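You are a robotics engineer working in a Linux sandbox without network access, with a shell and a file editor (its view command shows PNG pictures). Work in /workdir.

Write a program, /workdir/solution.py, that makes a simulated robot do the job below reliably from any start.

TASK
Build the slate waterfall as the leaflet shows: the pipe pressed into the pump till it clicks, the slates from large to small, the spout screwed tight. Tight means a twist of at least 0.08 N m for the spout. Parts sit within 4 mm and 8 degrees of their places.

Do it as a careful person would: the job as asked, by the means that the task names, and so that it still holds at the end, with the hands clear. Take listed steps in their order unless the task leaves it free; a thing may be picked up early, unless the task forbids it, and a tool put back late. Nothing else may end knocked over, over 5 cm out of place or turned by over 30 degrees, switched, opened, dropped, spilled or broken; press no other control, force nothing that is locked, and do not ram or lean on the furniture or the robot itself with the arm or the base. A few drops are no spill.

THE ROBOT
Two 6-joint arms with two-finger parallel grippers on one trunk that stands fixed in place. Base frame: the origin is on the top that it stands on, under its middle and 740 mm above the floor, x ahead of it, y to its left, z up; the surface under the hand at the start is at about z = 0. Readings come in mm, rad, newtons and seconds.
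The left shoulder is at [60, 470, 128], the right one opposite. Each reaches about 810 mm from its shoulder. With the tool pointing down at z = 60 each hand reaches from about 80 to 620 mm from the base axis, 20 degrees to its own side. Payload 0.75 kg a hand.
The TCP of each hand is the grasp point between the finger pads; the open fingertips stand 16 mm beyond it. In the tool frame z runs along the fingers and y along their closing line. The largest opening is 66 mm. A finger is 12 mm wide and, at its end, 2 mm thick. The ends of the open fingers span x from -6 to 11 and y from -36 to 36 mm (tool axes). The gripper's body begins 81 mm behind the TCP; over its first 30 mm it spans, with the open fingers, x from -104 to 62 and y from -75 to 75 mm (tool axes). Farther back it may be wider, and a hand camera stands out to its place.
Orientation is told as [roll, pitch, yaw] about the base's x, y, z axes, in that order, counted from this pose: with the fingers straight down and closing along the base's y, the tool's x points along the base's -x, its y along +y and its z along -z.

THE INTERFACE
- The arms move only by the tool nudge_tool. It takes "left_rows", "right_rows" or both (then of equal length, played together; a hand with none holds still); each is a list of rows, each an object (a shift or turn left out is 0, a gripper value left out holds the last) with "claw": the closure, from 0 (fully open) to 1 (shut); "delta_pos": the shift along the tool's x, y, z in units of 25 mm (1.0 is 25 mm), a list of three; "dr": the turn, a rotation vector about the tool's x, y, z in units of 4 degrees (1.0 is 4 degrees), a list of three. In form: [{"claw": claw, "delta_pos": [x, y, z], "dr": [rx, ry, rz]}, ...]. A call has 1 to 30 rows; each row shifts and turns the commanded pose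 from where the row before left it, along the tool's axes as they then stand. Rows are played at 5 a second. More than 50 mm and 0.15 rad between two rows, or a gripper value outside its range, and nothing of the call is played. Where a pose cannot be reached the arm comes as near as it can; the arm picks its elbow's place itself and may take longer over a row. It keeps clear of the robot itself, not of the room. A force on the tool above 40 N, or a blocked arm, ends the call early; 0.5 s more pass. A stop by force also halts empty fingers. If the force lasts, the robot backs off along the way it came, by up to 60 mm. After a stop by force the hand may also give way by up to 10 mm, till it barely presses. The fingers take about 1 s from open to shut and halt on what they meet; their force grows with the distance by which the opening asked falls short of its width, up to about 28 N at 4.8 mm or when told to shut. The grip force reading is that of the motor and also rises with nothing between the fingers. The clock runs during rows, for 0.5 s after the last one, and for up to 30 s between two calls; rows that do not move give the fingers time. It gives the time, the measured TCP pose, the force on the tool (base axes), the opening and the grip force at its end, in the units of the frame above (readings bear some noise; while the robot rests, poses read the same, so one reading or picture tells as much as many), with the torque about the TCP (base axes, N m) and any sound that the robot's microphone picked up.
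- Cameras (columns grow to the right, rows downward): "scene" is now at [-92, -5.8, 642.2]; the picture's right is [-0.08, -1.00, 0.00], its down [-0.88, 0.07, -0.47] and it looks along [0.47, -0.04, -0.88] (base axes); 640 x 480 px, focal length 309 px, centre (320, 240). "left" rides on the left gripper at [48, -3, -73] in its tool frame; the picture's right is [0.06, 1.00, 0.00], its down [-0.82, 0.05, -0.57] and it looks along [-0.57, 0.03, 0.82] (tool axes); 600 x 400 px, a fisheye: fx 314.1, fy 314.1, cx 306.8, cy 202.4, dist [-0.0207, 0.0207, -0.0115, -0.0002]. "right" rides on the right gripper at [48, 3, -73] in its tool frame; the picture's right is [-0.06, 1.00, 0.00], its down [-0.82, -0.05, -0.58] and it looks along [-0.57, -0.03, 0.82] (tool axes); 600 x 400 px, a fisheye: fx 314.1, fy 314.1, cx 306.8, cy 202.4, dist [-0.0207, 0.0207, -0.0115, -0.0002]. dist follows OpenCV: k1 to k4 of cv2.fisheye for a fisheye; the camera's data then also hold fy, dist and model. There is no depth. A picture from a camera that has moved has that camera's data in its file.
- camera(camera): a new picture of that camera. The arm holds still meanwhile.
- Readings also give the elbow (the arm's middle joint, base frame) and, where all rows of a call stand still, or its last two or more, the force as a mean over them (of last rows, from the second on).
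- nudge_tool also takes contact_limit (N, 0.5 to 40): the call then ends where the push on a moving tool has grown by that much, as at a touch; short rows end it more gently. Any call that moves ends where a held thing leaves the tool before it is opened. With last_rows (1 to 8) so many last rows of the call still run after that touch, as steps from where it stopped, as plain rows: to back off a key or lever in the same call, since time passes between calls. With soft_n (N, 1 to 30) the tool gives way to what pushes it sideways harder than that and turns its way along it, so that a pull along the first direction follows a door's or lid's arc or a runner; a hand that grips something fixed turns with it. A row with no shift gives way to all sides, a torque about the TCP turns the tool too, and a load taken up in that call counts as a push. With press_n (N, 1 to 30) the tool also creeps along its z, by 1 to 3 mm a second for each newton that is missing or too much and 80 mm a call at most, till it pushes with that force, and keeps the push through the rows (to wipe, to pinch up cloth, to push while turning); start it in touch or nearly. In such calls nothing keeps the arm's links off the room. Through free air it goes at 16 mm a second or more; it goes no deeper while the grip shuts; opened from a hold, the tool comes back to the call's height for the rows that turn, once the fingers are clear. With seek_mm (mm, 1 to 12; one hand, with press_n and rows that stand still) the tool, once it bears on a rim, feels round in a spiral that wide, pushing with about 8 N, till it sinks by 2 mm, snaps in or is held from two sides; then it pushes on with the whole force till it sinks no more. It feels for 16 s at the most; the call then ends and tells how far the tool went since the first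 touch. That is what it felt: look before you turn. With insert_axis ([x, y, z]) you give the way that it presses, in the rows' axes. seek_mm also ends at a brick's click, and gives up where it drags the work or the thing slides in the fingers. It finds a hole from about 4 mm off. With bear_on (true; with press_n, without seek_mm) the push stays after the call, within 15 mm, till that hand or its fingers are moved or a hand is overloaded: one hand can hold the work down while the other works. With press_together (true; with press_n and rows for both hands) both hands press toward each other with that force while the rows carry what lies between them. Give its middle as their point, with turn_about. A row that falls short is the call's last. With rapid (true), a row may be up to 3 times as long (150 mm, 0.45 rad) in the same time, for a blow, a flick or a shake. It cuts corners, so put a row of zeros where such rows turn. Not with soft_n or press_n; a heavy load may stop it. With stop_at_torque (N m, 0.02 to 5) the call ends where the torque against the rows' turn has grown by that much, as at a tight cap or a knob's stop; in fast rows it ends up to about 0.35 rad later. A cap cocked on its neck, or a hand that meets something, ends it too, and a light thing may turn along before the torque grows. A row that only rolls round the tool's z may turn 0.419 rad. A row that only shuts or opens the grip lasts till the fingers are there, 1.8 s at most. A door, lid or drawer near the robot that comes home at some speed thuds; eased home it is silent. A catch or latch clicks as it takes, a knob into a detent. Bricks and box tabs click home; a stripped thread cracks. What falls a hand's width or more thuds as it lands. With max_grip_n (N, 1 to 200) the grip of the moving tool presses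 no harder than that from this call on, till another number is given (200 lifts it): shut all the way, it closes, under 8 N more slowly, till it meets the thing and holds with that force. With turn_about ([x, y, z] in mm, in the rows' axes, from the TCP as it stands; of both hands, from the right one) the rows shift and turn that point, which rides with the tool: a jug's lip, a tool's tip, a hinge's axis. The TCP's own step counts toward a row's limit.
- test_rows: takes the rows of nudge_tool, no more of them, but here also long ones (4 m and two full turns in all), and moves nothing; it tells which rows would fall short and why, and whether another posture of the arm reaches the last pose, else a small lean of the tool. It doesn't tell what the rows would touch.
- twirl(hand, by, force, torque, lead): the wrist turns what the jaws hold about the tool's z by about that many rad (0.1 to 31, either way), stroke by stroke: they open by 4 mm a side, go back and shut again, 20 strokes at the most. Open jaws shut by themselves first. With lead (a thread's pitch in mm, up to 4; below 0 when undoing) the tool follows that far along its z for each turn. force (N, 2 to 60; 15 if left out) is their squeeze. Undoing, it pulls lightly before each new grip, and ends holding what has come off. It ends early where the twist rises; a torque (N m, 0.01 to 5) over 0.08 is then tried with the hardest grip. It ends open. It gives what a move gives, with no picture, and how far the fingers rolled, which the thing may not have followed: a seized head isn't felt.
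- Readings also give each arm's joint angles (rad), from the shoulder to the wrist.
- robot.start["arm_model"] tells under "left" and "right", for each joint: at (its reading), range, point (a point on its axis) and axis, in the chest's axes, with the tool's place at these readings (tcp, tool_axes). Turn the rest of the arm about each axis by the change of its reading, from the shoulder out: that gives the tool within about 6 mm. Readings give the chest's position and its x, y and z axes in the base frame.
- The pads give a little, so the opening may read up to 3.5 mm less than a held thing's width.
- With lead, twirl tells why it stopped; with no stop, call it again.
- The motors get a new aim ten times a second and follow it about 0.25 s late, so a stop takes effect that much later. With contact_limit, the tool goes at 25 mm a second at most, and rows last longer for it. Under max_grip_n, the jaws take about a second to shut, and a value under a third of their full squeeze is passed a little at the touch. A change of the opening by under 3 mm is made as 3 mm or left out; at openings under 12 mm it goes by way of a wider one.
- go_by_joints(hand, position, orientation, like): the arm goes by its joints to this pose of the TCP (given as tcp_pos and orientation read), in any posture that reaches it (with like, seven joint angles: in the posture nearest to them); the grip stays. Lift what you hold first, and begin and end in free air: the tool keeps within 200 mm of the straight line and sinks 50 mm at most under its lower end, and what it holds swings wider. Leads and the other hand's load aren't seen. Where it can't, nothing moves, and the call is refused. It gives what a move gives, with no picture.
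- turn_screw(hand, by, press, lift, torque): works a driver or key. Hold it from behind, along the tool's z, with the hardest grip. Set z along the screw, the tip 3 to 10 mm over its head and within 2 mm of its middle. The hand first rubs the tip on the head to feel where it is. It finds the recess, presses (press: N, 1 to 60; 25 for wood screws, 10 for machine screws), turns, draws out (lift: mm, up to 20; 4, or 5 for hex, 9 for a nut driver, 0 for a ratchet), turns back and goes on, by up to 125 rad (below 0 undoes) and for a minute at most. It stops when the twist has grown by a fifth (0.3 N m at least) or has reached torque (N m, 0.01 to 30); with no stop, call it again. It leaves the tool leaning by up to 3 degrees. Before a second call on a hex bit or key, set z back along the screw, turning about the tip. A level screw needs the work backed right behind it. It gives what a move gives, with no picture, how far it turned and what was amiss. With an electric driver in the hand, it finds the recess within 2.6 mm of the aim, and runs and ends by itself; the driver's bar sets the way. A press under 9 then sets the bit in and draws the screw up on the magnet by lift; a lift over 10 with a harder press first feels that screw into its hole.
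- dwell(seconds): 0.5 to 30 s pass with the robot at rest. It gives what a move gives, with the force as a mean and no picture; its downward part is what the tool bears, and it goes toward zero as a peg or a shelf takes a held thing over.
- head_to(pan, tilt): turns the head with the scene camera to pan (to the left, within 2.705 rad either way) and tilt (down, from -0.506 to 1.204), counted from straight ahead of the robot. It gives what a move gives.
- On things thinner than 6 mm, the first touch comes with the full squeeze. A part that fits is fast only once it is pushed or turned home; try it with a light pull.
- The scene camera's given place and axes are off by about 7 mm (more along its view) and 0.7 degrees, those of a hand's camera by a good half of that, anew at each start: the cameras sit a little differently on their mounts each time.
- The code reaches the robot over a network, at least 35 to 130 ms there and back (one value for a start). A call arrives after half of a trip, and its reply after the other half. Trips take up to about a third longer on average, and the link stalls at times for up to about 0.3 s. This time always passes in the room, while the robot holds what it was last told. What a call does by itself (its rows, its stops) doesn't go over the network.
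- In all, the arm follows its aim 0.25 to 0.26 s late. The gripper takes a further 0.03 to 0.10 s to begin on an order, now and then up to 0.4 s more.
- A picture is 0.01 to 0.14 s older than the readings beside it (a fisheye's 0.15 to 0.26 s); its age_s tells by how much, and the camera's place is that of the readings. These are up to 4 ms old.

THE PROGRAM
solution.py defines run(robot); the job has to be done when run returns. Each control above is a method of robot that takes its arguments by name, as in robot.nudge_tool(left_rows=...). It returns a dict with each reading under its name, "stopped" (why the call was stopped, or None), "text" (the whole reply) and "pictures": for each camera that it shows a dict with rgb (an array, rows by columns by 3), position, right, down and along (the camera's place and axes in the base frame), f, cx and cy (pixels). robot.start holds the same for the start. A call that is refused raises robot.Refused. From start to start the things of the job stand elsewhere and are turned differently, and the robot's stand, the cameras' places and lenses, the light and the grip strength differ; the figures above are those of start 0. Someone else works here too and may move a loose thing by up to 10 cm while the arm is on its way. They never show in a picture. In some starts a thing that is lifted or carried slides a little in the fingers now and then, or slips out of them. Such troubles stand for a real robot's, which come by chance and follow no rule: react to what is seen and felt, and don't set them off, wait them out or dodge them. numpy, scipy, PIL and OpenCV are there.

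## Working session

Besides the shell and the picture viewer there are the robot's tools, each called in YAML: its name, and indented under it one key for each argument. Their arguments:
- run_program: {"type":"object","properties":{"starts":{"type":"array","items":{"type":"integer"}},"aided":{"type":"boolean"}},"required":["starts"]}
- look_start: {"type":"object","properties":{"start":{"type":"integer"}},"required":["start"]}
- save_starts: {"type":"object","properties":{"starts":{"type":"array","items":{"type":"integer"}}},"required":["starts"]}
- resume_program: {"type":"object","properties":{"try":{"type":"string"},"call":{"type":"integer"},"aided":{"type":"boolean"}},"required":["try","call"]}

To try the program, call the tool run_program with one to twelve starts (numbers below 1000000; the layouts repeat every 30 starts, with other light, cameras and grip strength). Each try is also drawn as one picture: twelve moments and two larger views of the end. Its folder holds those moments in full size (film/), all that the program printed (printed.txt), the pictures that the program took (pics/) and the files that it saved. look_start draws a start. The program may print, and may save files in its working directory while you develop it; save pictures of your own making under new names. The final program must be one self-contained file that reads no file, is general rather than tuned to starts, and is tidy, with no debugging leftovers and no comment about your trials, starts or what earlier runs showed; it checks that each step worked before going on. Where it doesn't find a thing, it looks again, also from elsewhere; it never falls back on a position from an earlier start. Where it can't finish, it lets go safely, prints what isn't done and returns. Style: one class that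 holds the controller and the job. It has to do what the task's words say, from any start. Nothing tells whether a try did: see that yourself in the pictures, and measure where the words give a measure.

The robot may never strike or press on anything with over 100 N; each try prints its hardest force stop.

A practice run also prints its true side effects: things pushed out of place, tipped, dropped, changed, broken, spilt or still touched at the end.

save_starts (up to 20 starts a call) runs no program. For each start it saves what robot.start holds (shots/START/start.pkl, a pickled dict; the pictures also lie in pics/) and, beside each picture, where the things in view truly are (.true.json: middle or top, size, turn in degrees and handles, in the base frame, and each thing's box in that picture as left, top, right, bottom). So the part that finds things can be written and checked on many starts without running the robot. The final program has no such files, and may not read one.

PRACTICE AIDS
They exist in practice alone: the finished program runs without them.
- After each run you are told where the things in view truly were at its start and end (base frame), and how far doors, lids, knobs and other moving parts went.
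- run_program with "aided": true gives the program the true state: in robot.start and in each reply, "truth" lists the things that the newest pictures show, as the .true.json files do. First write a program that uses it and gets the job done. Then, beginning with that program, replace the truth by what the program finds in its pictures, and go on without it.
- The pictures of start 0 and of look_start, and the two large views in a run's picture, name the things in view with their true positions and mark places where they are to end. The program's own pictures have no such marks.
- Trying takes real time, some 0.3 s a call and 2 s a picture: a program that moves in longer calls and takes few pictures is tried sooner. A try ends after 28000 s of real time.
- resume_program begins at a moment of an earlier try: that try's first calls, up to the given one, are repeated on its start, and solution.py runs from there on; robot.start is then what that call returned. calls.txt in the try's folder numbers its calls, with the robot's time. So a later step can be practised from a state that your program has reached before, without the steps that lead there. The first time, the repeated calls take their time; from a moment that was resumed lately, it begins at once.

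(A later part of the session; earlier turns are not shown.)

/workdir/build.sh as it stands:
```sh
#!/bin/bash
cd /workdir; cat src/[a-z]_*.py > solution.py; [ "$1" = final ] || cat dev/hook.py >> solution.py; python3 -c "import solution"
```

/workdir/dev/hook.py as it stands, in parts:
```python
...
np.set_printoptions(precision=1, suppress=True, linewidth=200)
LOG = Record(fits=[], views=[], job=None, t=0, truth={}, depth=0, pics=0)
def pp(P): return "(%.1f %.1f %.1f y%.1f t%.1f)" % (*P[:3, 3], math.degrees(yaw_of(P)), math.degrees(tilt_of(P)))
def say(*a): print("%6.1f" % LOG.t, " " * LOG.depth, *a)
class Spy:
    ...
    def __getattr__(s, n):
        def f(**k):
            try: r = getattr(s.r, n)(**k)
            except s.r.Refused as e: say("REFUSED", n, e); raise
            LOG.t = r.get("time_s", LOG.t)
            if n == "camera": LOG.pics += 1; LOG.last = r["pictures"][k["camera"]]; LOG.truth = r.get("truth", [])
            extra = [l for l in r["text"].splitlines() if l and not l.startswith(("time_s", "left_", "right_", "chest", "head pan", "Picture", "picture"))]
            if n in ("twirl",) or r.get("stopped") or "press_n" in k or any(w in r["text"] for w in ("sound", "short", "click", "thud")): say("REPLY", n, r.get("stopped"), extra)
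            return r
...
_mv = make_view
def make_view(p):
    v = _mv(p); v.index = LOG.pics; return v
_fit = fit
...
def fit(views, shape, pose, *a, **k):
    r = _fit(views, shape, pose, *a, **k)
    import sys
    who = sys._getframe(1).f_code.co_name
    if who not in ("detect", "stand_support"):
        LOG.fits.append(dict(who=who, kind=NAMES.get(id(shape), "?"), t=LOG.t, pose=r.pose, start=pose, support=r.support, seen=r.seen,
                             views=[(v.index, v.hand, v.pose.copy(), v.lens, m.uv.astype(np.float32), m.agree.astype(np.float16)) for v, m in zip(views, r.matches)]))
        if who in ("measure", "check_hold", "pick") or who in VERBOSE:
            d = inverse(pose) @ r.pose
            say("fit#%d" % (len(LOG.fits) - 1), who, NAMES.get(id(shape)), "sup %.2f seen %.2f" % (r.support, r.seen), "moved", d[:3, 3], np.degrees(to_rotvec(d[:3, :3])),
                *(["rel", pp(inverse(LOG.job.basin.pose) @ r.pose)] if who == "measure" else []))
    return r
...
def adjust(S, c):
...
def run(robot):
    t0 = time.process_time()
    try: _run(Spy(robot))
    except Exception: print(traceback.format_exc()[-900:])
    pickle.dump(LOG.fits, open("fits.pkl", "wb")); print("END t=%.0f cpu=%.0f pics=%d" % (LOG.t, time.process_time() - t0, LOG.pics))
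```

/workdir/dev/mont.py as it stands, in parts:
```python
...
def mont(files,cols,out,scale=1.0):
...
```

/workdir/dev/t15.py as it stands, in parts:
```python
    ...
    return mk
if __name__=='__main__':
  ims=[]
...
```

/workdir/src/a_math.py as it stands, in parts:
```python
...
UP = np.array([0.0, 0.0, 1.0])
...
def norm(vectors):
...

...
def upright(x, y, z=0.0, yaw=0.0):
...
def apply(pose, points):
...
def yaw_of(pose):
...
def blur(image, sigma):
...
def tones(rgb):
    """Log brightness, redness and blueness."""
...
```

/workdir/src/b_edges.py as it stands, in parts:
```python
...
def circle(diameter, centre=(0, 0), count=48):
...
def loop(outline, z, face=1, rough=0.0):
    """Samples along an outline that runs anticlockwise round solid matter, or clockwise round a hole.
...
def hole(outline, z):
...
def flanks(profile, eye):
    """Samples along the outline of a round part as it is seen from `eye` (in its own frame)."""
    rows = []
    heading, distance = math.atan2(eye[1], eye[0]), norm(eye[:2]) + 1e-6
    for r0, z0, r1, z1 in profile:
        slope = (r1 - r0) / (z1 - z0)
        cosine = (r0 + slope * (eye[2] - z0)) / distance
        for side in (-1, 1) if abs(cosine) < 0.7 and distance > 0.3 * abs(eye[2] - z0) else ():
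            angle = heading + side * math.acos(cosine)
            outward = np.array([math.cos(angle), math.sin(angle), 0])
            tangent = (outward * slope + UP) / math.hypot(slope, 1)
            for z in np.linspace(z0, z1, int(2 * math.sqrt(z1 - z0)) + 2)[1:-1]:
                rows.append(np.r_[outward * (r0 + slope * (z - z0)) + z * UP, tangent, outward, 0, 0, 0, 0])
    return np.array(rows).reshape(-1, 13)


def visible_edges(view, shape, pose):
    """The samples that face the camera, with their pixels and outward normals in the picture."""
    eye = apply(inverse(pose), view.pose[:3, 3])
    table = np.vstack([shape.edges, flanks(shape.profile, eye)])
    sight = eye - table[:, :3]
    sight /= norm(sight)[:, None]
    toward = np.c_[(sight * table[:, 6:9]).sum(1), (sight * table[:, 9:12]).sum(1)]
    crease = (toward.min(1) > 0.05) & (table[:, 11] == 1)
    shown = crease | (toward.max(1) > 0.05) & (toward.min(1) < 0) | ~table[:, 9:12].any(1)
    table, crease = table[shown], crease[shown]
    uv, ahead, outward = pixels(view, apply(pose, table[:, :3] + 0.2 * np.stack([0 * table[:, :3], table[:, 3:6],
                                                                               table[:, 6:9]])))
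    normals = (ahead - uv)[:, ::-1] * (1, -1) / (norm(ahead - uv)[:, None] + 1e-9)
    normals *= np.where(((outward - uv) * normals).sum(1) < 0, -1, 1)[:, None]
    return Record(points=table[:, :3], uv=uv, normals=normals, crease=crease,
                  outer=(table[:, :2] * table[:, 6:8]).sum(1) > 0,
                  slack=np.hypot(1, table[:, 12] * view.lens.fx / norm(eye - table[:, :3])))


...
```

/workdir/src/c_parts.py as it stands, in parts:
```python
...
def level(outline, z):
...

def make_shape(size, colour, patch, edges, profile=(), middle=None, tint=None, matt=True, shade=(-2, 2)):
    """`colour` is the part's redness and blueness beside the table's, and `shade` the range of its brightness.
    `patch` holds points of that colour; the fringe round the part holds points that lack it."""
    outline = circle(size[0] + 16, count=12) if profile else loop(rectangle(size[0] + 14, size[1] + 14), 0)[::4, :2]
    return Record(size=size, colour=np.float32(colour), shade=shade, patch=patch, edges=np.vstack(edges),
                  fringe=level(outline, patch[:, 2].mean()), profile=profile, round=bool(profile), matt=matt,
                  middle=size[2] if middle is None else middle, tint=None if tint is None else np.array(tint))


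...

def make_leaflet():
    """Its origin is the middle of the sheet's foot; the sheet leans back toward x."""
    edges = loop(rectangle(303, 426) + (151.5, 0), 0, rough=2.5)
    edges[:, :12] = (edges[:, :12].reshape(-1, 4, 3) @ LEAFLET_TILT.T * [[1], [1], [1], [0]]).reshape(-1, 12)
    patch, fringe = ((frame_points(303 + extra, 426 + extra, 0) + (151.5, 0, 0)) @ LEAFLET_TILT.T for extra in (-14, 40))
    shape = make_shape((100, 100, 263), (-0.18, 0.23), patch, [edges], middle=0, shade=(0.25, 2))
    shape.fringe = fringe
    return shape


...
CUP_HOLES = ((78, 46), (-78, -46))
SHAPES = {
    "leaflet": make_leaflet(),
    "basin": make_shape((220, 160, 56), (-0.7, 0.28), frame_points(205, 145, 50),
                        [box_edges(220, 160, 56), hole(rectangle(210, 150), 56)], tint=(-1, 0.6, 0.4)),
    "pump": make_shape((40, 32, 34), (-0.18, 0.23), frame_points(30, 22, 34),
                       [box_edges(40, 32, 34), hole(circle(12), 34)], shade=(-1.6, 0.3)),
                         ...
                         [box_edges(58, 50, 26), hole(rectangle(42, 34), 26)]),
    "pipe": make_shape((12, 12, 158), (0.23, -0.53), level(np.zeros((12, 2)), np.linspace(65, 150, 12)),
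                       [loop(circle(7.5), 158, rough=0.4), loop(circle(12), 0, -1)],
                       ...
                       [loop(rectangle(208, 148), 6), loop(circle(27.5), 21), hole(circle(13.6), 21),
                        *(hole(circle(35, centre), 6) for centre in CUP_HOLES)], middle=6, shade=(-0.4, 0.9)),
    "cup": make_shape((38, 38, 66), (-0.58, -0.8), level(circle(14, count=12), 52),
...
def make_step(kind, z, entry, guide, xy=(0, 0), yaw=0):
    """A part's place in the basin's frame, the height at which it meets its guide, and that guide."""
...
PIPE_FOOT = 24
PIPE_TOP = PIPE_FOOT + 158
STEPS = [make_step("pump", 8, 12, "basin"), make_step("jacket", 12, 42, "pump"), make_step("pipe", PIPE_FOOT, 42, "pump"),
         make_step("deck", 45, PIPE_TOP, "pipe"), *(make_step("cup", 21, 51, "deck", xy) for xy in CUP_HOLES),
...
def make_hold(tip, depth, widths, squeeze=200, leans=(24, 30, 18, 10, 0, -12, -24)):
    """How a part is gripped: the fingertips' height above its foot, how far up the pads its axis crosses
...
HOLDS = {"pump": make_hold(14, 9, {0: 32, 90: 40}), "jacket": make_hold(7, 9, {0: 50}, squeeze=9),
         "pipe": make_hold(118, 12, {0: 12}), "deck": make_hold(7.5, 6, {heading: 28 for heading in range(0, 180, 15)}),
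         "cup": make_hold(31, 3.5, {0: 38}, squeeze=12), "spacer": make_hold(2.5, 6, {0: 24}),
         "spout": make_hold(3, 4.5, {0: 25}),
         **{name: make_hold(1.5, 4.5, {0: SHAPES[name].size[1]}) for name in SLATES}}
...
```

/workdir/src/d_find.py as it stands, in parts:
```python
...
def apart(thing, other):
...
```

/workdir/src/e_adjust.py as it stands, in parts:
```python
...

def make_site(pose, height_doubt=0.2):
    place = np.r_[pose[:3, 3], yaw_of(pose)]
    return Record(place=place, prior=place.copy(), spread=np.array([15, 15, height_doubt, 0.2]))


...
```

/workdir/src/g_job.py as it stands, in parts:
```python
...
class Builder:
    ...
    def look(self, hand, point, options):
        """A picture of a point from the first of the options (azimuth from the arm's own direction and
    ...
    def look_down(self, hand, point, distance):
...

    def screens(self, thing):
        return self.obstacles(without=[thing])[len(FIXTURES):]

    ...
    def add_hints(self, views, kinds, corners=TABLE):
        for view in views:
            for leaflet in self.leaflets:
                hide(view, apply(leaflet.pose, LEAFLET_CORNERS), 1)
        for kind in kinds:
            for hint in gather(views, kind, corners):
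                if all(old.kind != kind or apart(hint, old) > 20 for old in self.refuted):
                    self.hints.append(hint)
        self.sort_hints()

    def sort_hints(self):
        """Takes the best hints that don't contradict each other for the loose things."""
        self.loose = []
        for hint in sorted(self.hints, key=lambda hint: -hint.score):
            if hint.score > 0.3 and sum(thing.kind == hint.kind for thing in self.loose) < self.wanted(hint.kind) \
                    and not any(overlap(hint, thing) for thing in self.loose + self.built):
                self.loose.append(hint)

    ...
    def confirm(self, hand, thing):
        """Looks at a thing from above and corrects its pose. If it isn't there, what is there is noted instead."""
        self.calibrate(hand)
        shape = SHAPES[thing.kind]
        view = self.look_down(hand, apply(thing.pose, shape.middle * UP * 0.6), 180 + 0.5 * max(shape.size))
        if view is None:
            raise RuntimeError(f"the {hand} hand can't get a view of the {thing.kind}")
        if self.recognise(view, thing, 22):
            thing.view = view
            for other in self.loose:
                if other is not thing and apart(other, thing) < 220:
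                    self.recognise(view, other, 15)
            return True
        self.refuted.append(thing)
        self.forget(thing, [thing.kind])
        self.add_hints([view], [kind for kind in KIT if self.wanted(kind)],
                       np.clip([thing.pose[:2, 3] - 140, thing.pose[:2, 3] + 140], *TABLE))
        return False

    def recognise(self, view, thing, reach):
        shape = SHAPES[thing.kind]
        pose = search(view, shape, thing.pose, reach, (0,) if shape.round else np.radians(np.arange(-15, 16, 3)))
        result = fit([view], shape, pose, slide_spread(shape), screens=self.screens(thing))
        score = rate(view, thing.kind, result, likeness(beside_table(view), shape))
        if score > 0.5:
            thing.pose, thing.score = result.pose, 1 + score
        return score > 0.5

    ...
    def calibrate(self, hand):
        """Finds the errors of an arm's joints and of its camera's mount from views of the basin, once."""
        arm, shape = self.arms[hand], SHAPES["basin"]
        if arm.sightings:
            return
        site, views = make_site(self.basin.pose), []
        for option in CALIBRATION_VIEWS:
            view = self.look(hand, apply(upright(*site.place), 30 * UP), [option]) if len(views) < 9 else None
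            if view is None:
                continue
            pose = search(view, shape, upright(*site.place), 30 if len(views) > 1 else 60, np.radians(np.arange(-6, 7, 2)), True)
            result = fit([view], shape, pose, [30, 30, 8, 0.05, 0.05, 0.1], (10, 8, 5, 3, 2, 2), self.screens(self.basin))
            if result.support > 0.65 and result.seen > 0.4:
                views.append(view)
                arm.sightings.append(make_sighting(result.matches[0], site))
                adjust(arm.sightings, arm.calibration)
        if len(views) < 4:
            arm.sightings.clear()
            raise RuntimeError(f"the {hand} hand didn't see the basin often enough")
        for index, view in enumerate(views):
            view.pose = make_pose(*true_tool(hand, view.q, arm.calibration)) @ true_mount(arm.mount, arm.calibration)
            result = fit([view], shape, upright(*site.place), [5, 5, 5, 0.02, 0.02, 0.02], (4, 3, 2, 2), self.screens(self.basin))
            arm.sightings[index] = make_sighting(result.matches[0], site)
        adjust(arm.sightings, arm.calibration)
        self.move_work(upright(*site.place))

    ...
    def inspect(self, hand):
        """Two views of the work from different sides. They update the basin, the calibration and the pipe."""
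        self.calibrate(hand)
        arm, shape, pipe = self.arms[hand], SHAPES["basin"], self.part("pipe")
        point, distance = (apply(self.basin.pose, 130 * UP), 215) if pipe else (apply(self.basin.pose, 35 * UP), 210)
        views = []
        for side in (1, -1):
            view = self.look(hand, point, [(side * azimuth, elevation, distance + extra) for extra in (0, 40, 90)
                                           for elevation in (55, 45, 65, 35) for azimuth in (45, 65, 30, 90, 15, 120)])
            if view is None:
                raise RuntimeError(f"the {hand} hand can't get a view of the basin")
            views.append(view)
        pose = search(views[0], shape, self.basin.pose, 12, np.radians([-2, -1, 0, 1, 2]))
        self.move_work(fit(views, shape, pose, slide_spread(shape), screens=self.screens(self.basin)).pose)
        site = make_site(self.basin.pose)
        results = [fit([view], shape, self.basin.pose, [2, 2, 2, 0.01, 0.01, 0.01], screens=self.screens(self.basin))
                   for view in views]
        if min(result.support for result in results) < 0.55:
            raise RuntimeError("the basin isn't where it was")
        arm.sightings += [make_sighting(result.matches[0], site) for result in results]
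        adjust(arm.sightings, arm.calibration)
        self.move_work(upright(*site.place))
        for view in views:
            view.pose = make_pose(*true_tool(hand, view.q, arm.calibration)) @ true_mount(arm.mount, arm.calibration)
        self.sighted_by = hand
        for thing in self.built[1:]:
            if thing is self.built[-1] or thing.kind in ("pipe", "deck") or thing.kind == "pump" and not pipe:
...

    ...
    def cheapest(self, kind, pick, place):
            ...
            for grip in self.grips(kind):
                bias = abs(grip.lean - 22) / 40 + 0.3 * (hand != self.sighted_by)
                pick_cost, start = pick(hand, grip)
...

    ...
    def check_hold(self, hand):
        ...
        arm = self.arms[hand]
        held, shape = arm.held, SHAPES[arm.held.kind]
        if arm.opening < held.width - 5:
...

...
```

```bash
cd /workdir && df -h . | tail -1 && python3 - <<'E'
p='dev/hook.py'; s=open(p).read()
s=s.replace("v = _mv(p); v.index = LOG.pics; return v","v = _mv(p); v.index = LOG.pics; LOG.images[v.index] = cv2.imencode('.jpg', np.asarray(p['rgb']), [1, 97, cv2.IMWRITE_JPEG_SAMPLING_FACTOR, cv2.IMWRITE_JPEG_SAMPLING_FACTOR_444])[1]; return v")
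s=s.replace("depth=0, pics=0)","depth=0, pics=0, images={})")
s=s.replace("m.agree.astype(np.float16))","m.agree.astype(np.float16), np.packbits(v.free > 0.5))")
s=s.replace("support=r.support, seen=r.seen,","support=r.support, seen=r.seen, args=(a, k),")
s=s.replace("pickle.dump(LOG.fits, open","pickle.dump((LOG.fits, LOG.images), open")
s=s.replace('''"chest", "head pan", "Picture", "picture"))]''','''"chest", "head pan", "Picture", "picture", "left joints", "right joints", "stopped in"))]''')
s=s.replace('''except Exception: print(traceback.format_exc()[-900:])''','''except Exception as e: print(repr(e) if isinstance(e, RuntimeError) else traceback.format_exc()[-700:])''')
s=s.replace('''print("END t=''','''open("log.txt", "w").write("\\n".join(LINES) + "\\n"); print("END t=''')
s=s.replace('''def say(*a): print("%6.1f" % LOG.t, " " * LOG.depth, *a)''','''LINES = []
def say(*a): LINES.append(" ".join(map(str, ("%4.0f" % LOG.t, *a))))''')
open(p,'w').write(s)

p='src/e_adjust.py'; s=open(p).read()
s=s.replace('''def make_site(pose, height_doubt=0.2):
    place = np.r_[pose[:3, 3], yaw_of(pose)]
    return Record(place=place, prior=place.copy(), spread=np.array([15, 15, height_doubt, 0.2]))''','''def make_site(pose, doubt=15.0):
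    place = np.r_[pose[:2, 3], 0, yaw_of(pose)]
    return Record(place=place, prior=place.copy(), spread=np.array([doubt, doubt, 0.2, doubt / 100]))''')
open(p,'w').write(s)

p='src/c_parts.py'; s=open(p).read()
s=s.replace('make_step("pump", 8, 12, "basin"), make_step("jacket", 12, 42, "pump"), make_step("pipe", PIPE_FOOT, 42, "pump")','make_step("pump", 6, 12, "basin"), make_step("jacket", 12, 40, "pump"), make_step("pipe", PIPE_FOOT, 40, "pump")')
open(p,'w').write(s)

p='src/g_job.py'; s=open(p).read()
s=s.replace("site, views = make_site(self.basin.pose), []","site, views = make_site(self.basin.pose, 1.5 if self.sighted_by else 15), []")
s=s.replace('''        adjust(arm.sightings, arm.calibration)
        self.move_work(upright(*site.place))

    def move_work''','''        adjust(arm.sightings, arm.calibration)
        if self.sighted_by is None:
            self.move_work(upright(*site.place))

    def move_work''')
s=s.replace("if hint.score > 0.3 and sum(","if hint.score > 0.45 and sum(")
s=s.replace("if all(old.kind != kind or apart(hint, old) > 20 for old in self.refuted):","if all(old.kind != kind or apart(hint, old) > 20 or hint.score > old.score + 0.1 for old in self.refuted):")
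a=s.index("        view = self.look_down(hand, apply(thing.pose"); b=s.index("        if view is None:\n            raise RuntimeError(f\"the {hand} hand can't get a view of the {thing.kind}")
s=s[:a]+'''        point, distance = apply(thing.pose, 0.6 * shape.size[2] * UP), 180 + 0.5 * max(shape.size)
        view = self.look_aslant(hand, point, distance, 1) if thing.kind == "pipe" else self.look_down(hand, point, distance)
'''+s[b:]
s=s.replace('''    def screens(self, thing):''','''    def look_aslant(self, hand, point, distance, side):
        return self.look(hand, point, [(side * azimuth, elevation, distance + extra) for extra in (0, 40, 90)
                                       for elevation in (50, 42, 60, 35) for azimuth in (45, 65, 30, 90, 15, 120)])

    def screens(self, thing):''')
s=s.replace('''            view = self.look(hand, point, [(side * azimuth, elevation, distance + extra) for extra in (0, 40, 90)
                                           for elevation in (55, 45, 65, 35) for azimuth in (45, 65, 30, 90, 15, 120)])
''','''            view = self.look_aslant(hand, point, distance, side)
''')
s=s.replace('''(0,) if shape.round else np.radians(np.arange(-15, 16, 3)))
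        result''','''(0,) if shape.round else np.radians(np.arange(-turns, turns + 1, 4)))
        result''').replace("def recognise(self, view, thing, reach):","def recognise(self, view, thing, reach, turns):").replace("self.recognise(view, thing, 22)","self.recognise(view, thing, 22, 88)").replace("self.recognise(view, other, 15)","self.recognise(view, other, 16, 12)")
open(p,'w').write(s)
E
cat > dev/ov.py <<'E'
from lib import *
def load(run):
    return pickle.load(open(glob.glob(f'/workdir/runs/{run}*/fits.pkl')[0],'rb'))
def mkview(I,v):
    idx,hand,pose,lens,uv,agree,free=v; rgb=blur(cv2.imdecode(I[idx],1).astype(np.float32),0.7)
    return Record(lens=lens,pose=pose,rgb=rgb,tones=tones(rgb),free=np.unpackbits(free).reshape(rgb.shape[:2]).astype(np.float32),hand=hand,fields={})
def tile(I,f,v,size=420,full=False,pose=None):
    V=mkview(I,v); sh=SHAPES[f['kind']]; pose=f['pose'] if pose is None else pose; e=visible_edges(V,sh,pose).uv
    e=e[(e[:,0]>0)&(e[:,0]<600)&(e[:,1]>0)&(e[:,1]<400)]
    c,r=((300,200),300) if full or not len(e) else ((e.max(0)+e.min(0))/2,max(np.ptp(e,axis=0).max()/2+15,40))
    sc=size/2/r; im=cv2.resize(np.uint8(255*np.clip(V.rgb[:,:,::-1]/255,0,1)**.75*(0.7+0.3*V.free[...,None])),None,fx=sc,fy=sc,interpolation=cv2.INTER_CUBIC)
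    P=lambda p:(int(((p[0]+.5)*sc-.5)*16),int(((p[1]+.5)*sc-.5)*16))
    for p in e: cv2.circle(im,P(p),14,(0,0,255),-1,cv2.LINE_AA,4)
    for p,a in zip(v[4],v[5]):
        if a>.3: cv2.circle(im,P(p),12,(0,255,0),-1,cv2.LINE_AA,4)
    im=cv2.copyMakeBorder(im,size,size,size,size,cv2.BORDER_CONSTANT); im=cv2.getRectSubPix(im,(size,size),(float(c[0]*sc+size),float(c[1]*sc+size)))
    im=np.ascontiguousarray(im[::-1,::-1]) if V.lens.dist is not None else im
    cv2.putText(im,f"{f['n']} {f['who']} {f['kind']} {f['support']:.2f}",(4,14),0,.45,(0,255,255)); return im
if __name__=='__main__':
    ims=[]
    for a in sys.argv[1:]:
        if '_' in a: F,I=load(a); continue
        n=int(a.rstrip('f')); f=F[n]; f['n']=n
        ims+=[tile(I,f,v,full=a.endswith('f')) for v in f['views']]
    mont(ims,min(len(ims),4 if len(ims)>6 else 3),'/workdir/view/a.png')
E
cat > lg <<'E'
#!/bin/bash
# lg run [pattern]
grep -E "${2:-.}" /workdir/runs/$1*/log.txt | cut -c1-${W:-330}
E
chmod +x lg; ./build.sh
```

```text
/dev/vda        252G  2.8G   79G   4% /
```

run_program:
  starts: [60]
  aided: true

```text
start 60: the program ran to its end; ended at 415 s after 268 calls; force stops 0; side effects: fall pot0 is still touched; picture: runs/016_start60/film.png
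truly, at the start (base frame, mm): waterfall basin middle [178.0, 9.0, 28.0], turned 2.0 degrees; cordless pump middle [396.0, 75.0, 17.0], turned -100.0 degrees; filter jacket middle [35.0, 168.0, 13.0], turned -119.0 degrees; basin deck middle [334.0, 295.0, 11.0], turned -90.0 degrees; largest slate middle [189.0, -203.0, 5.0], turned -84.0 degrees; spacer middle [347.0, -129.0, 7.0], turned -92.0 degrees; large slate middle [414.0, -182.0, 5.0], turned -84.0 degrees; spacer middle [355.0, -453.0, 7.0], turned 47.0 degrees; middle slate middle [386.0, -47.0, 5.0], turned 47.0 degrees; spacer middle [357.0, -303.0, 7.0], turned -123.0 degrees; small slate middle [31.0, -131.0, 5.0], turned -117.0 degrees; spacer middle [438.0, -363.0, 7.0], turned -86.0 degrees; smallest slate middle [276.0, -313.0, 5.0], turned 160.0 degrees; plant cup middle [161.0, -342.0, 33.0], turned -166.0 degrees; plant cup middle [349.0, -509.0, 33.0], turned -8.0 degrees; riser pipe middle [158.0, 322.0, 84.0], turned -101.0 degrees
truly, at the end (base frame, mm): waterfall basin middle [178.0, 9.0, 28.0], turned 2.0 degrees; cordless pump middle [177.0, 9.0, 23.0], turned -179.0 degrees; filter jacket middle [178.0, 9.0, 25.0], turned 1.0 degrees; basin deck middle [170.0, -3.0, 146.0], turned -31.0 degrees; largest slate middle [189.0, -203.0, 5.0], turned -84.0 degrees; spacer middle [347.0, -129.0, 7.0], turned -92.0 degrees; large slate middle [414.0, -182.0, 5.0], turned -84.0 degrees; middle slate middle [386.0, -47.0, 5.0], turned 47.0 degrees; spacer middle [357.0, -303.0, 7.0], turned -123.0 degrees; small slate middle [31.0, -131.0, 5.0], turned -117.0 degrees; spacer middle [438.0, -363.0, 7.0], turned -86.0 degrees; smallest slate middle [276.0, -313.0, 5.0], turned 160.0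 degrees; plant cup middle [158.0, -344.0, 131.0], turned -166.0 degrees; plant cup middle [349.0, -509.0, 33.0], turned -8.0 degrees; riser pipe middle [181.0, 13.0, 106.0], turned -98.0 degrees; spout middle [336.0, -222.0, 15.0], turned 57.0 degrees
RuntimeError('the right arm finds no way with the cup')
END t=415 cpu=10 pics=50
```

```bash
cd /workdir && ./lg 016 | head -90
```

```text
  18 survey -> leaflets [array([490.9,  21.9]), array([ 486.1, -912.4])] jacket(41,169)0.98 largest(198,-210)0.98 large(428,-190)0.96 deck(346,296)0.94 middle(400,-51)0.93 smallest(285,-323)0.93 pump(409,73)0.90 cup(168,-352)0.86 cup(361,-524)0.86 spout(348,-229)0.83 spacer(368,-311)0.82 pipe(166,324)0.81 spacer(451,-374)0.79 sp
  75 calibrated left [0.36, 0.32, 0.42, 0.31, 0.2, 0.35, 0.36, 0.4, 0.37] [ 0.2 -0.1 -0.4  0.7  1.3 -1.7] [0.  0.  0.9]
  84 inspect -> left basin (178.1 11.1 -0.0 y2.2 t0.0) true waterfall basin [178.0, 9.0, 28.0] y2
  84 install ======== pump
  90 confirm -> True left pump (395.5 77.5 0.0 y80.8 t0.0) 1.77 #23 true cordless pump [396.0, 75.0, 17.0] y-100
  90 pick pump left lean 10 w 40 cost 1.1 from (395.5 77.5 0.0 y-99.2 t0.0) to (178.1 11.1 6.0 y-177.8 t0.0)
  95 fit#24 pick pump sup 0.75 seen 1.00 moved [ 1.  -0.  -1.5] [ 0.   0.  -0.5]
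 102 steps 58:-0.3,2.9,-3.7|1 48:-0.7,0.1,-0.3|2 40:-0.5,0.6,-0.0|2 33:0.5,-0.3,-0.9|2 27:0.3,-0.9,0.9|2 22:0.1,-0.1,-0.9|2 18:-0.0,-0.1,0.1|2
 108 fit#25 check_hold pump sup 0.77 seen 0.70 moved [0.6 0.5 1.8] [-0.  -0.7 -0.5]
 108 pick -> width 39.4
 108 place (178.1 11.1 6.0 y-177.8 t0.0)
 115 fit#26 check_hold pump sup 0.75 seen 0.71 moved [ 0.  0. -0.] [-0.4 -0.2 -0. ]
 124 lower -> 6.6 32:1.0,0.7,-3.2|2 26:-0.0,-0.1,-0.0|1 21:-0.4,0.5,-0.4|1 17:-0.3,-0.0,-0.4|1 14:0.7,-0.9,0.4|1 11:-0.7,0.1,0.2|1 7:-0.2,-0.3,0.1|1 4:-0.2,-0.3,2.8|6 1:0.0,-0.5,5.6|14
 139 fit#30 measure pump sup 0.91 seen 1.00 moved [-0.  -0.3 -0.1] [-0.  -0.4  0.2] rel (0.0 -0.1 6.5 y-179.7 t0.3)
 139 inspect -> left basin (177.8 11.0 0.1 y2.1 t0.0) true waterfall basin [178.0, 9.0, 28.0] y2
 139 install ======== jacket
 144 confirm -> True left jacket (35.3 168.5 0.0 y61.7 t0.0) 1.98 #32 true filter jacket [35.0, 168.0, 13.0] y-119
 144 pick jacket left lean 18 w 50 cost 3.2 from (35.3 168.5 0.0 y-118.3 t0.0) to (178.1 10.9 12.0 y2.4 t0.0)
 150 fit#33 pick jacket sup 0.98 seen 0.99 moved [0.2 0.3 0.3] [0.  0.  0.1]
 157 steps 54:0.5,0.8,0.2|2 44:-0.1,0.3,-0.7|2 36:-0.7,-0.3,-0.1|2 29:-1.2,0.1,-0.5|2 23:-0.0,-0.2,-0.4|2 18:0.2,-0.8,0.3|2 14:-0.1,1.4,-0.0|2
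 163 fit#34 check_hold jacket sup 0.92 seen 0.61 moved [-0.5 -0.2  0.3] [ 0.3 -0.6 -0.4]
 163 pick -> width 49.5
 163 place (178.1 10.9 12.0 y2.4 t0.0)
 171 fit#35 check_hold jacket sup 0.98 seen 0.82 moved [-0.2 -0.   0.1] [-0.  -0.1  0.3]
 184 lower -> 11.7 60:-1.2,1.4,-3.5|2 54:-0.2,-0.1,0.7|2 49:0.1,0.3,-1.1|2 45:0.6,-0.1,0.7|2 42:0.6,0.4,0.0|2 39:0.2,-0.1,-0.3|2 34:-0.1,0.3,0.0|2 29:-0.2,0.1,0.3|2 24:-0.0,-0.3,0.1|2 19:0.1,0.0,-0.4|2 13:-0.2,0.5,0.0|2 10:-0.1,-1.0,1.9|6 7:0.2,-1.2,4.7|10
 196 fit#39 measure pump sup 0.91 seen 0.74 moved [0.6 0.3 0.2] [ 0.  -0.3  0.1] rel (-0.6 -0.5 6.8 y-179.6 t0.6)
 196 fit#40 measure jacket sup 0.94 seen 0.97 moved [-0.8 -0.1  0.9] [-0.3  0.3 -0.1] rel (-0.5 -1.5 12.5 y0.3 t0.6)
 196 inspect -> left basin (177.9 11.2 -0.0 y2.1 t0.0) true waterfall basin [178.0, 9.0, 28.0] y2
 196 install ======== pipe
 202 confirm -> True left pipe (169.3 320.6 5.0 y0.0 t0.0) 1.64 #42 true riser pipe [158.0, 322.0, 84.0] y-101
 202 pick pipe left lean 18 w 12 cost 0.4 from (169.3 320.6 5.0 y-60.0 t0.0) to (177.7 10.8 24.0 y-72.6 t0.0)
 208 fit#43 pick pipe sup 0.53 seen 0.96 moved [ 2.5 -0.4 -0.6] [0. 0. 0.]
 217 steps 169:-0.4,1.8,-1.0|2 159:0.8,1.2,-0.9|2 151:0.7,-0.1,1.1|2 144:-0.7,-0.2,-0.8|2 138:-0.3,-0.2,0.3|2 133:-0.4,0.3,-0.6|1 129:-0.1,-0.2,1.0|2
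 223 fit#44 check_hold pipe sup 0.69 seen 0.70 moved [-4.8 -3.6  0.2] [-1.9  1.3 -0. ]
 223 pick -> width 7.3
 223 place (177.7 10.8 24.0 y-72.6 t0.0)
 229 fit#45 check_hold pipe sup 0.75 seen 0.67 moved [-2.6  0.4 -0.8] [0.1 0.7 0. ]
 237 lower -> 38.6 60:-0.4,3.5,-4.2|2 54:0.0,-1.5,1.3|1 49:0.8,0.4,-0.2|1 45:-0.5,-0.1,0.9|1 42:0.3,-0.5,-1.4|1 39:0.2,-0.4,-0.6|2 34:1.1,-2.3,4.5|6 29:0.2,-5.2,9.6|12
 254 REPLY nudge_tool None ['the left tool went since the first touch: [-6.7, 0.0, -2.5]']
 268 fit#49 measure pipe sup 0.22 seen 0.92 moved [-0.9 -3.9  1.3] [-1.5  0.4  0. ] rel (-10.9 -3.3 37.1 y-75.2 t1.4)
 268 inspect -> left basin (177.9 10.8 -0.0 y2.1 t0.0) true waterfall basin [178.0, 9.0, 28.0] y2
 268 install ======== deck
 274 confirm -> True left deck (332.6 296.9 0.0 y90.4 t0.0) 1.94 #50 true basin deck [334.0, 295.0, 11.0] y-90
 274 pick deck left lean 18 w 28 cost 4.3 from (332.6 296.9 0.0 y-89.6 t0.0) to (171.0 7.4 45.0 y2.1 t0.0)
 280 fit#51 pick deck sup 0.92 seen 0.77 moved [-0.   0.2 -0.8] [0. 0. 0.]
 287 steps 53:-1.9,0.4,-1.0|3 43:-0.0,0.3,0.7|2 35:0.6,0.3,-0.6|2 28:0.8,0.5,0.0|3 22:0.1,-0.3,-0.1|2 17:-1.3,-1.0,-0.1|2 13:0.1,0.4,-0.6|2
 293 fit#52 check_hold deck sup 0.85 seen 0.43 moved [0.9 0.  0.3] [ 0.1 -0.1  0.2]
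 293 pick -> width 27.0
 293 place (171.0 7.4 45.0 y2.1 t0.0)
 300 fit#53 check_hold deck sup 0.67 seen 0.42 moved [ 0.1  0.  -0. ] [-0.1  0.2 -0. ]
 306 lower -> 183.4 202:1.1,2.2,-2.1|1 196:0.7,0.4,-1.5|0 191:-0.3,-0.8,-6.6|0 187:-0.6,-0.7,-2.2|0 184:-0.1,0.5,-0.1|0 181:0.3,-0.2,2.7|4 176:1.9,-0.4,7.4|10
 323 REPLY nudge_tool None ['the left tool went since the first touch: [-1.6, 1.8, 0.3]']
 338 fit#57 measure pipe sup 0.00 seen 0.00 moved [ 0.  0. -0.] [-0. -0.  0.] rel (-6.9 -3.2 35.8 y-75.2 t0.6)
 338 fit#58 measure deck sup 0.11 seen 0.75 moved [-0.3  0.3 -0.2] [0.9 0.1 0.9] rel (-7.1 -0.2 183.4 y-0.1 t1.1)
 338 inspect -> left basin (177.9 10.6 -0.0 y2.2 t0.0) true waterfall basin [178.0, 9.0, 28.0] y2
 338 install ======== cup
 377 calibrated right [0.31, 0.3, 0.41, 0.33, 0.37] [-1.5 -0.2 -0.1  5.   0.3  2.3] [-6.3 -2.4 -0.4]
 382 confirm -> True right cup (162.8 -339.3 0.0 y0.0 t0.0) 1.68 #75 true plant cup [161.0, -342.0, 33.0] y-166
 392 fit#79 measure pipe sup 0.00 seen 0.00 moved [ 0.  0. -0.] [-0. -0. -0.] rel (-6.9 -3.2 35.8 y-75.2 t0.6)
 392 fit#80 measure deck sup 0.11 seen 0.66 moved [-0.9  1.3 -0.8] [-1.3  0.8  0.5] rel (-7.7 0.9 182.8 y-0.5 t1.4)
 392 inspect -> right basin (177.4 11.4 0.0 y1.7 t0.0) true waterfall basin [178.0, 9.0, 28.0] y2
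 392 pick cup right lean 24 w 38 cost 3.1 from (162.8 -339.3 0.0 y-150.0 t0.0) to (248.1 57.5 21.0 y61.1 t0.0)
 401 fit#81 pick cup sup 0.48 seen 0.92 moved [-0.2  0.6 -1.7] [0. 0. 0.]
 408 steps 76:-1.2,-2.4,1.2|2 66:-0.6,-0.3,-0.1|2 58:-0.6,0.3,-0.8|1 51:0.4,-0.0,-1.3|1 45:0.9,0.6,0.9|2 40:-0.8,0.4,0.3|2 36:-1.0,0.1,-0.1|2
 415 fit#82 check_hold cup sup 0.51 seen 0.36 moved [1.2 0.2 1. ] [ 0.8 -0.8  0. ]
 415 pick -> width 36.9
 415 place (248.0 57.6 21.0 y60.7 t0.0)
 415 TROUBLE in place the right arm finds no way with the cup
```

```bash
cd /workdir && python3 dev/ov.py 016_ 42 43 44f 45f 49 53f
```

```text
(no output)
```

View /workdir/view/a.png

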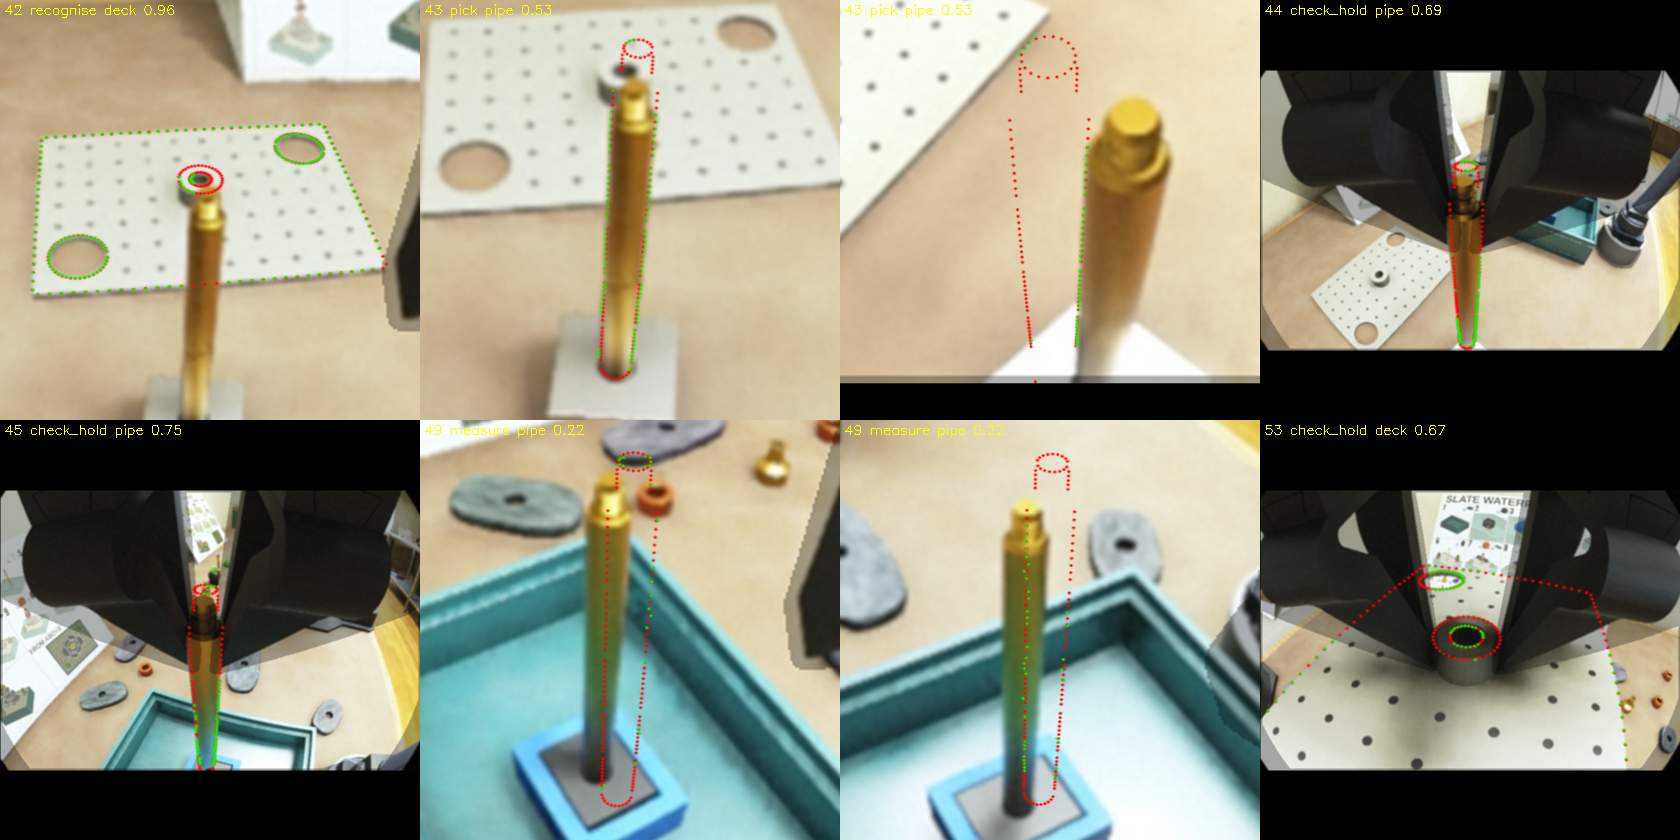

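```bash
cd /workdir && python3 - <<'E'
p='src/b_edges.py'; s=open(p).read()
s=s.replace("if abs(cosine) < 0.7 and distance > 0.3 * abs(eye[2] - z0) else ()","if abs(cosine) < 0.7 and distance * (z1 - z0) > 3 * abs(eye[2] - z0) else ()")
s=s.replace("    table = np.vstack([shape.edges, flanks(shape.profile, eye)])\n","    table = np.vstack([shape.edges, flanks(shape.profile, eye), *(shape.details if norm(eye) < 330 else ())])\n")
open(p,'w').write(s)
p='src/c_parts.py'; s=open(p).read()
s=s.replace("matt=True, shade=(-2, 2)):","matt=True, shade=(-2, 2), details=()):")
s=s.replace("the fringe round the part holds points that lack it.\"\"\"","the fringe round the part holds points that lack it.\n    `details` are edges that show only from close by.\"\"\"")
s=s.replace("tint=None if tint is None else np.array(tint))","tint=None if tint is None else np.array(tint),\n                  details=details)")
a=s.index('    "pipe": make_shape'); b=s.index('    "stand"')
s=s[:a]+'''    "pipe": make_pipe(30, []),
    "held pipe": make_pipe(1, [loop(circle(11.5), 0, -1)]),
'''+s[b:]
s=s.replace('''def make_leaflet():''','''def make_pipe(lowest, foot):
    """The pipe as it shows above the height `lowest`."""
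    joints = np.linspace(lowest, 146, 5)
    return make_shape((12, 12, 158), (0.23, -0.53), level(np.zeros((12, 2)), np.linspace(65, 150, 12)),
                      [loop(circle(7.5), 158, rough=0.3), *foot], middle=150, matt=False,
                      profile=[(6, low, 6, high) for low, high in zip(joints, joints[1:])] + [(4, 149, 4, 157)])


def make_leaflet():''')
s=s.replace("middle=6, shade=(-0.4, 0.9)),","middle=6, shade=(-0.4, 0.9),\n                       details=[hole(circle(4, dot), 6)[::3] for dot in DECK_DOTS]),")
s=s.replace("SHAPES = {","""DECK_DOTS = [(x, y) for x in range(-90, 91, 20) for y in range(-60, 61, 20)
             if norm(np.array([(0, 0), *CUP_HOLES]) - (x, y)).min() > 25]
SHAPES = {""")
s=s.replace('"pipe": make_hold(118, 12, {0: 12})','"pipe": make_hold(118, 12, {0: 12}, leans=(0, 6, 12, -8))')
open(p,'w').write(s)
p='src/g_job.py'; s=open(p).read()
s=s.replace("held, shape = arm.held, SHAPES[arm.held.kind]","held, shape = arm.held, SHAPES.get(f\"held {arm.held.kind}\", SHAPES[arm.held.kind])")
s=s.replace("bias = abs(grip.lean - 22) / 40 + ","bias = abs(grip.lean - HOLDS[kind].leans[0]) / 40 + ")
open(p,'w').write(s)
E
./build.sh
```

```text
(no output)
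```

run_program:
  starts: [60]
  aided: true

```text
start 60: the program ran to its end; ended at 911 s after 595 calls; force stops 0; side effects: none; picture: runs/017_start60/film.png
truly, at the start (base frame, mm): waterfall basin middle [178.0, 9.0, 28.0], turned 2.0 degrees; cordless pump middle [396.0, 75.0, 17.0], turned -100.0 degrees; filter jacket middle [35.0, 168.0, 13.0], turned -119.0 degrees; basin deck middle [334.0, 295.0, 11.0], turned -90.0 degrees; largest slate middle [189.0, -203.0, 5.0], turned -84.0 degrees; spacer middle [347.0, -129.0, 7.0], turned -92.0 degrees; large slate middle [414.0, -182.0, 5.0], turned -84.0 degrees; spacer middle [355.0, -453.0, 7.0], turned 47.0 degrees; middle slate middle [386.0, -47.0, 5.0], turned 47.0 degrees; spacer middle [357.0, -303.0, 7.0], turned -123.0 degrees; small slate middle [31.0, -131.0, 5.0], turned -117.0 degrees; spacer middle [438.0, -363.0, 7.0], turned -86.0 degrees; smallest slate middle [276.0, -313.0, 5.0], turned 160.0 degrees; plant cup middle [161.0, -342.0, 33.0], turned -166.0 degrees; plant cup middle [349.0, -509.0, 33.0], turned -8.0 degrees; riser pipe middle [158.0, 322.0, 84.0], turned -101.0 degrees
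truly, at the end (base frame, mm): waterfall basin middle [178.0, 9.0, 28.0], turned 2.0 degrees; basin deck middle [178.0, 9.0, 57.0], turned -178.0 degrees; largest slate middle [177.0, 14.0, 72.0], turned 2.0 degrees; spacer middle [347.0, -129.0, 7.0], turned -92.0 degrees; large slate middle [414.0, -182.0, 5.0], turned -84.0 degrees; spacer middle [355.0, -453.0, 7.0], turned 47.0 degrees; middle slate middle [386.0, -47.0, 5.0], turned 47.0 degrees; spacer middle [357.0, -303.0, 7.0], turned -123.0 degrees; small slate middle [31.0, -131.0, 5.0], turned -117.0 degrees; spacer middle [438.0, -363.0, 7.0], turned -86.0 degrees; smallest slate middle [276.0, -313.0, 5.0], turned 160.0 degrees; plant cup middle [102.0, -39.0, 56.0], turned 16.0 degrees; plant cup middle [255.0, 57.0, 56.0], turned 174.0 degrees; riser pipe middle [178.0, -123.0, 6.0], turned 65.0 degrees; spout middle [336.0, -222.0, 15.0], turned 57.0 degrees; cottage roof middle [200.0, -590.0, 16.0], turned -90.0 degrees
RuntimeError('no spacer was found')
END t=911 cpu=24 pics=99
```

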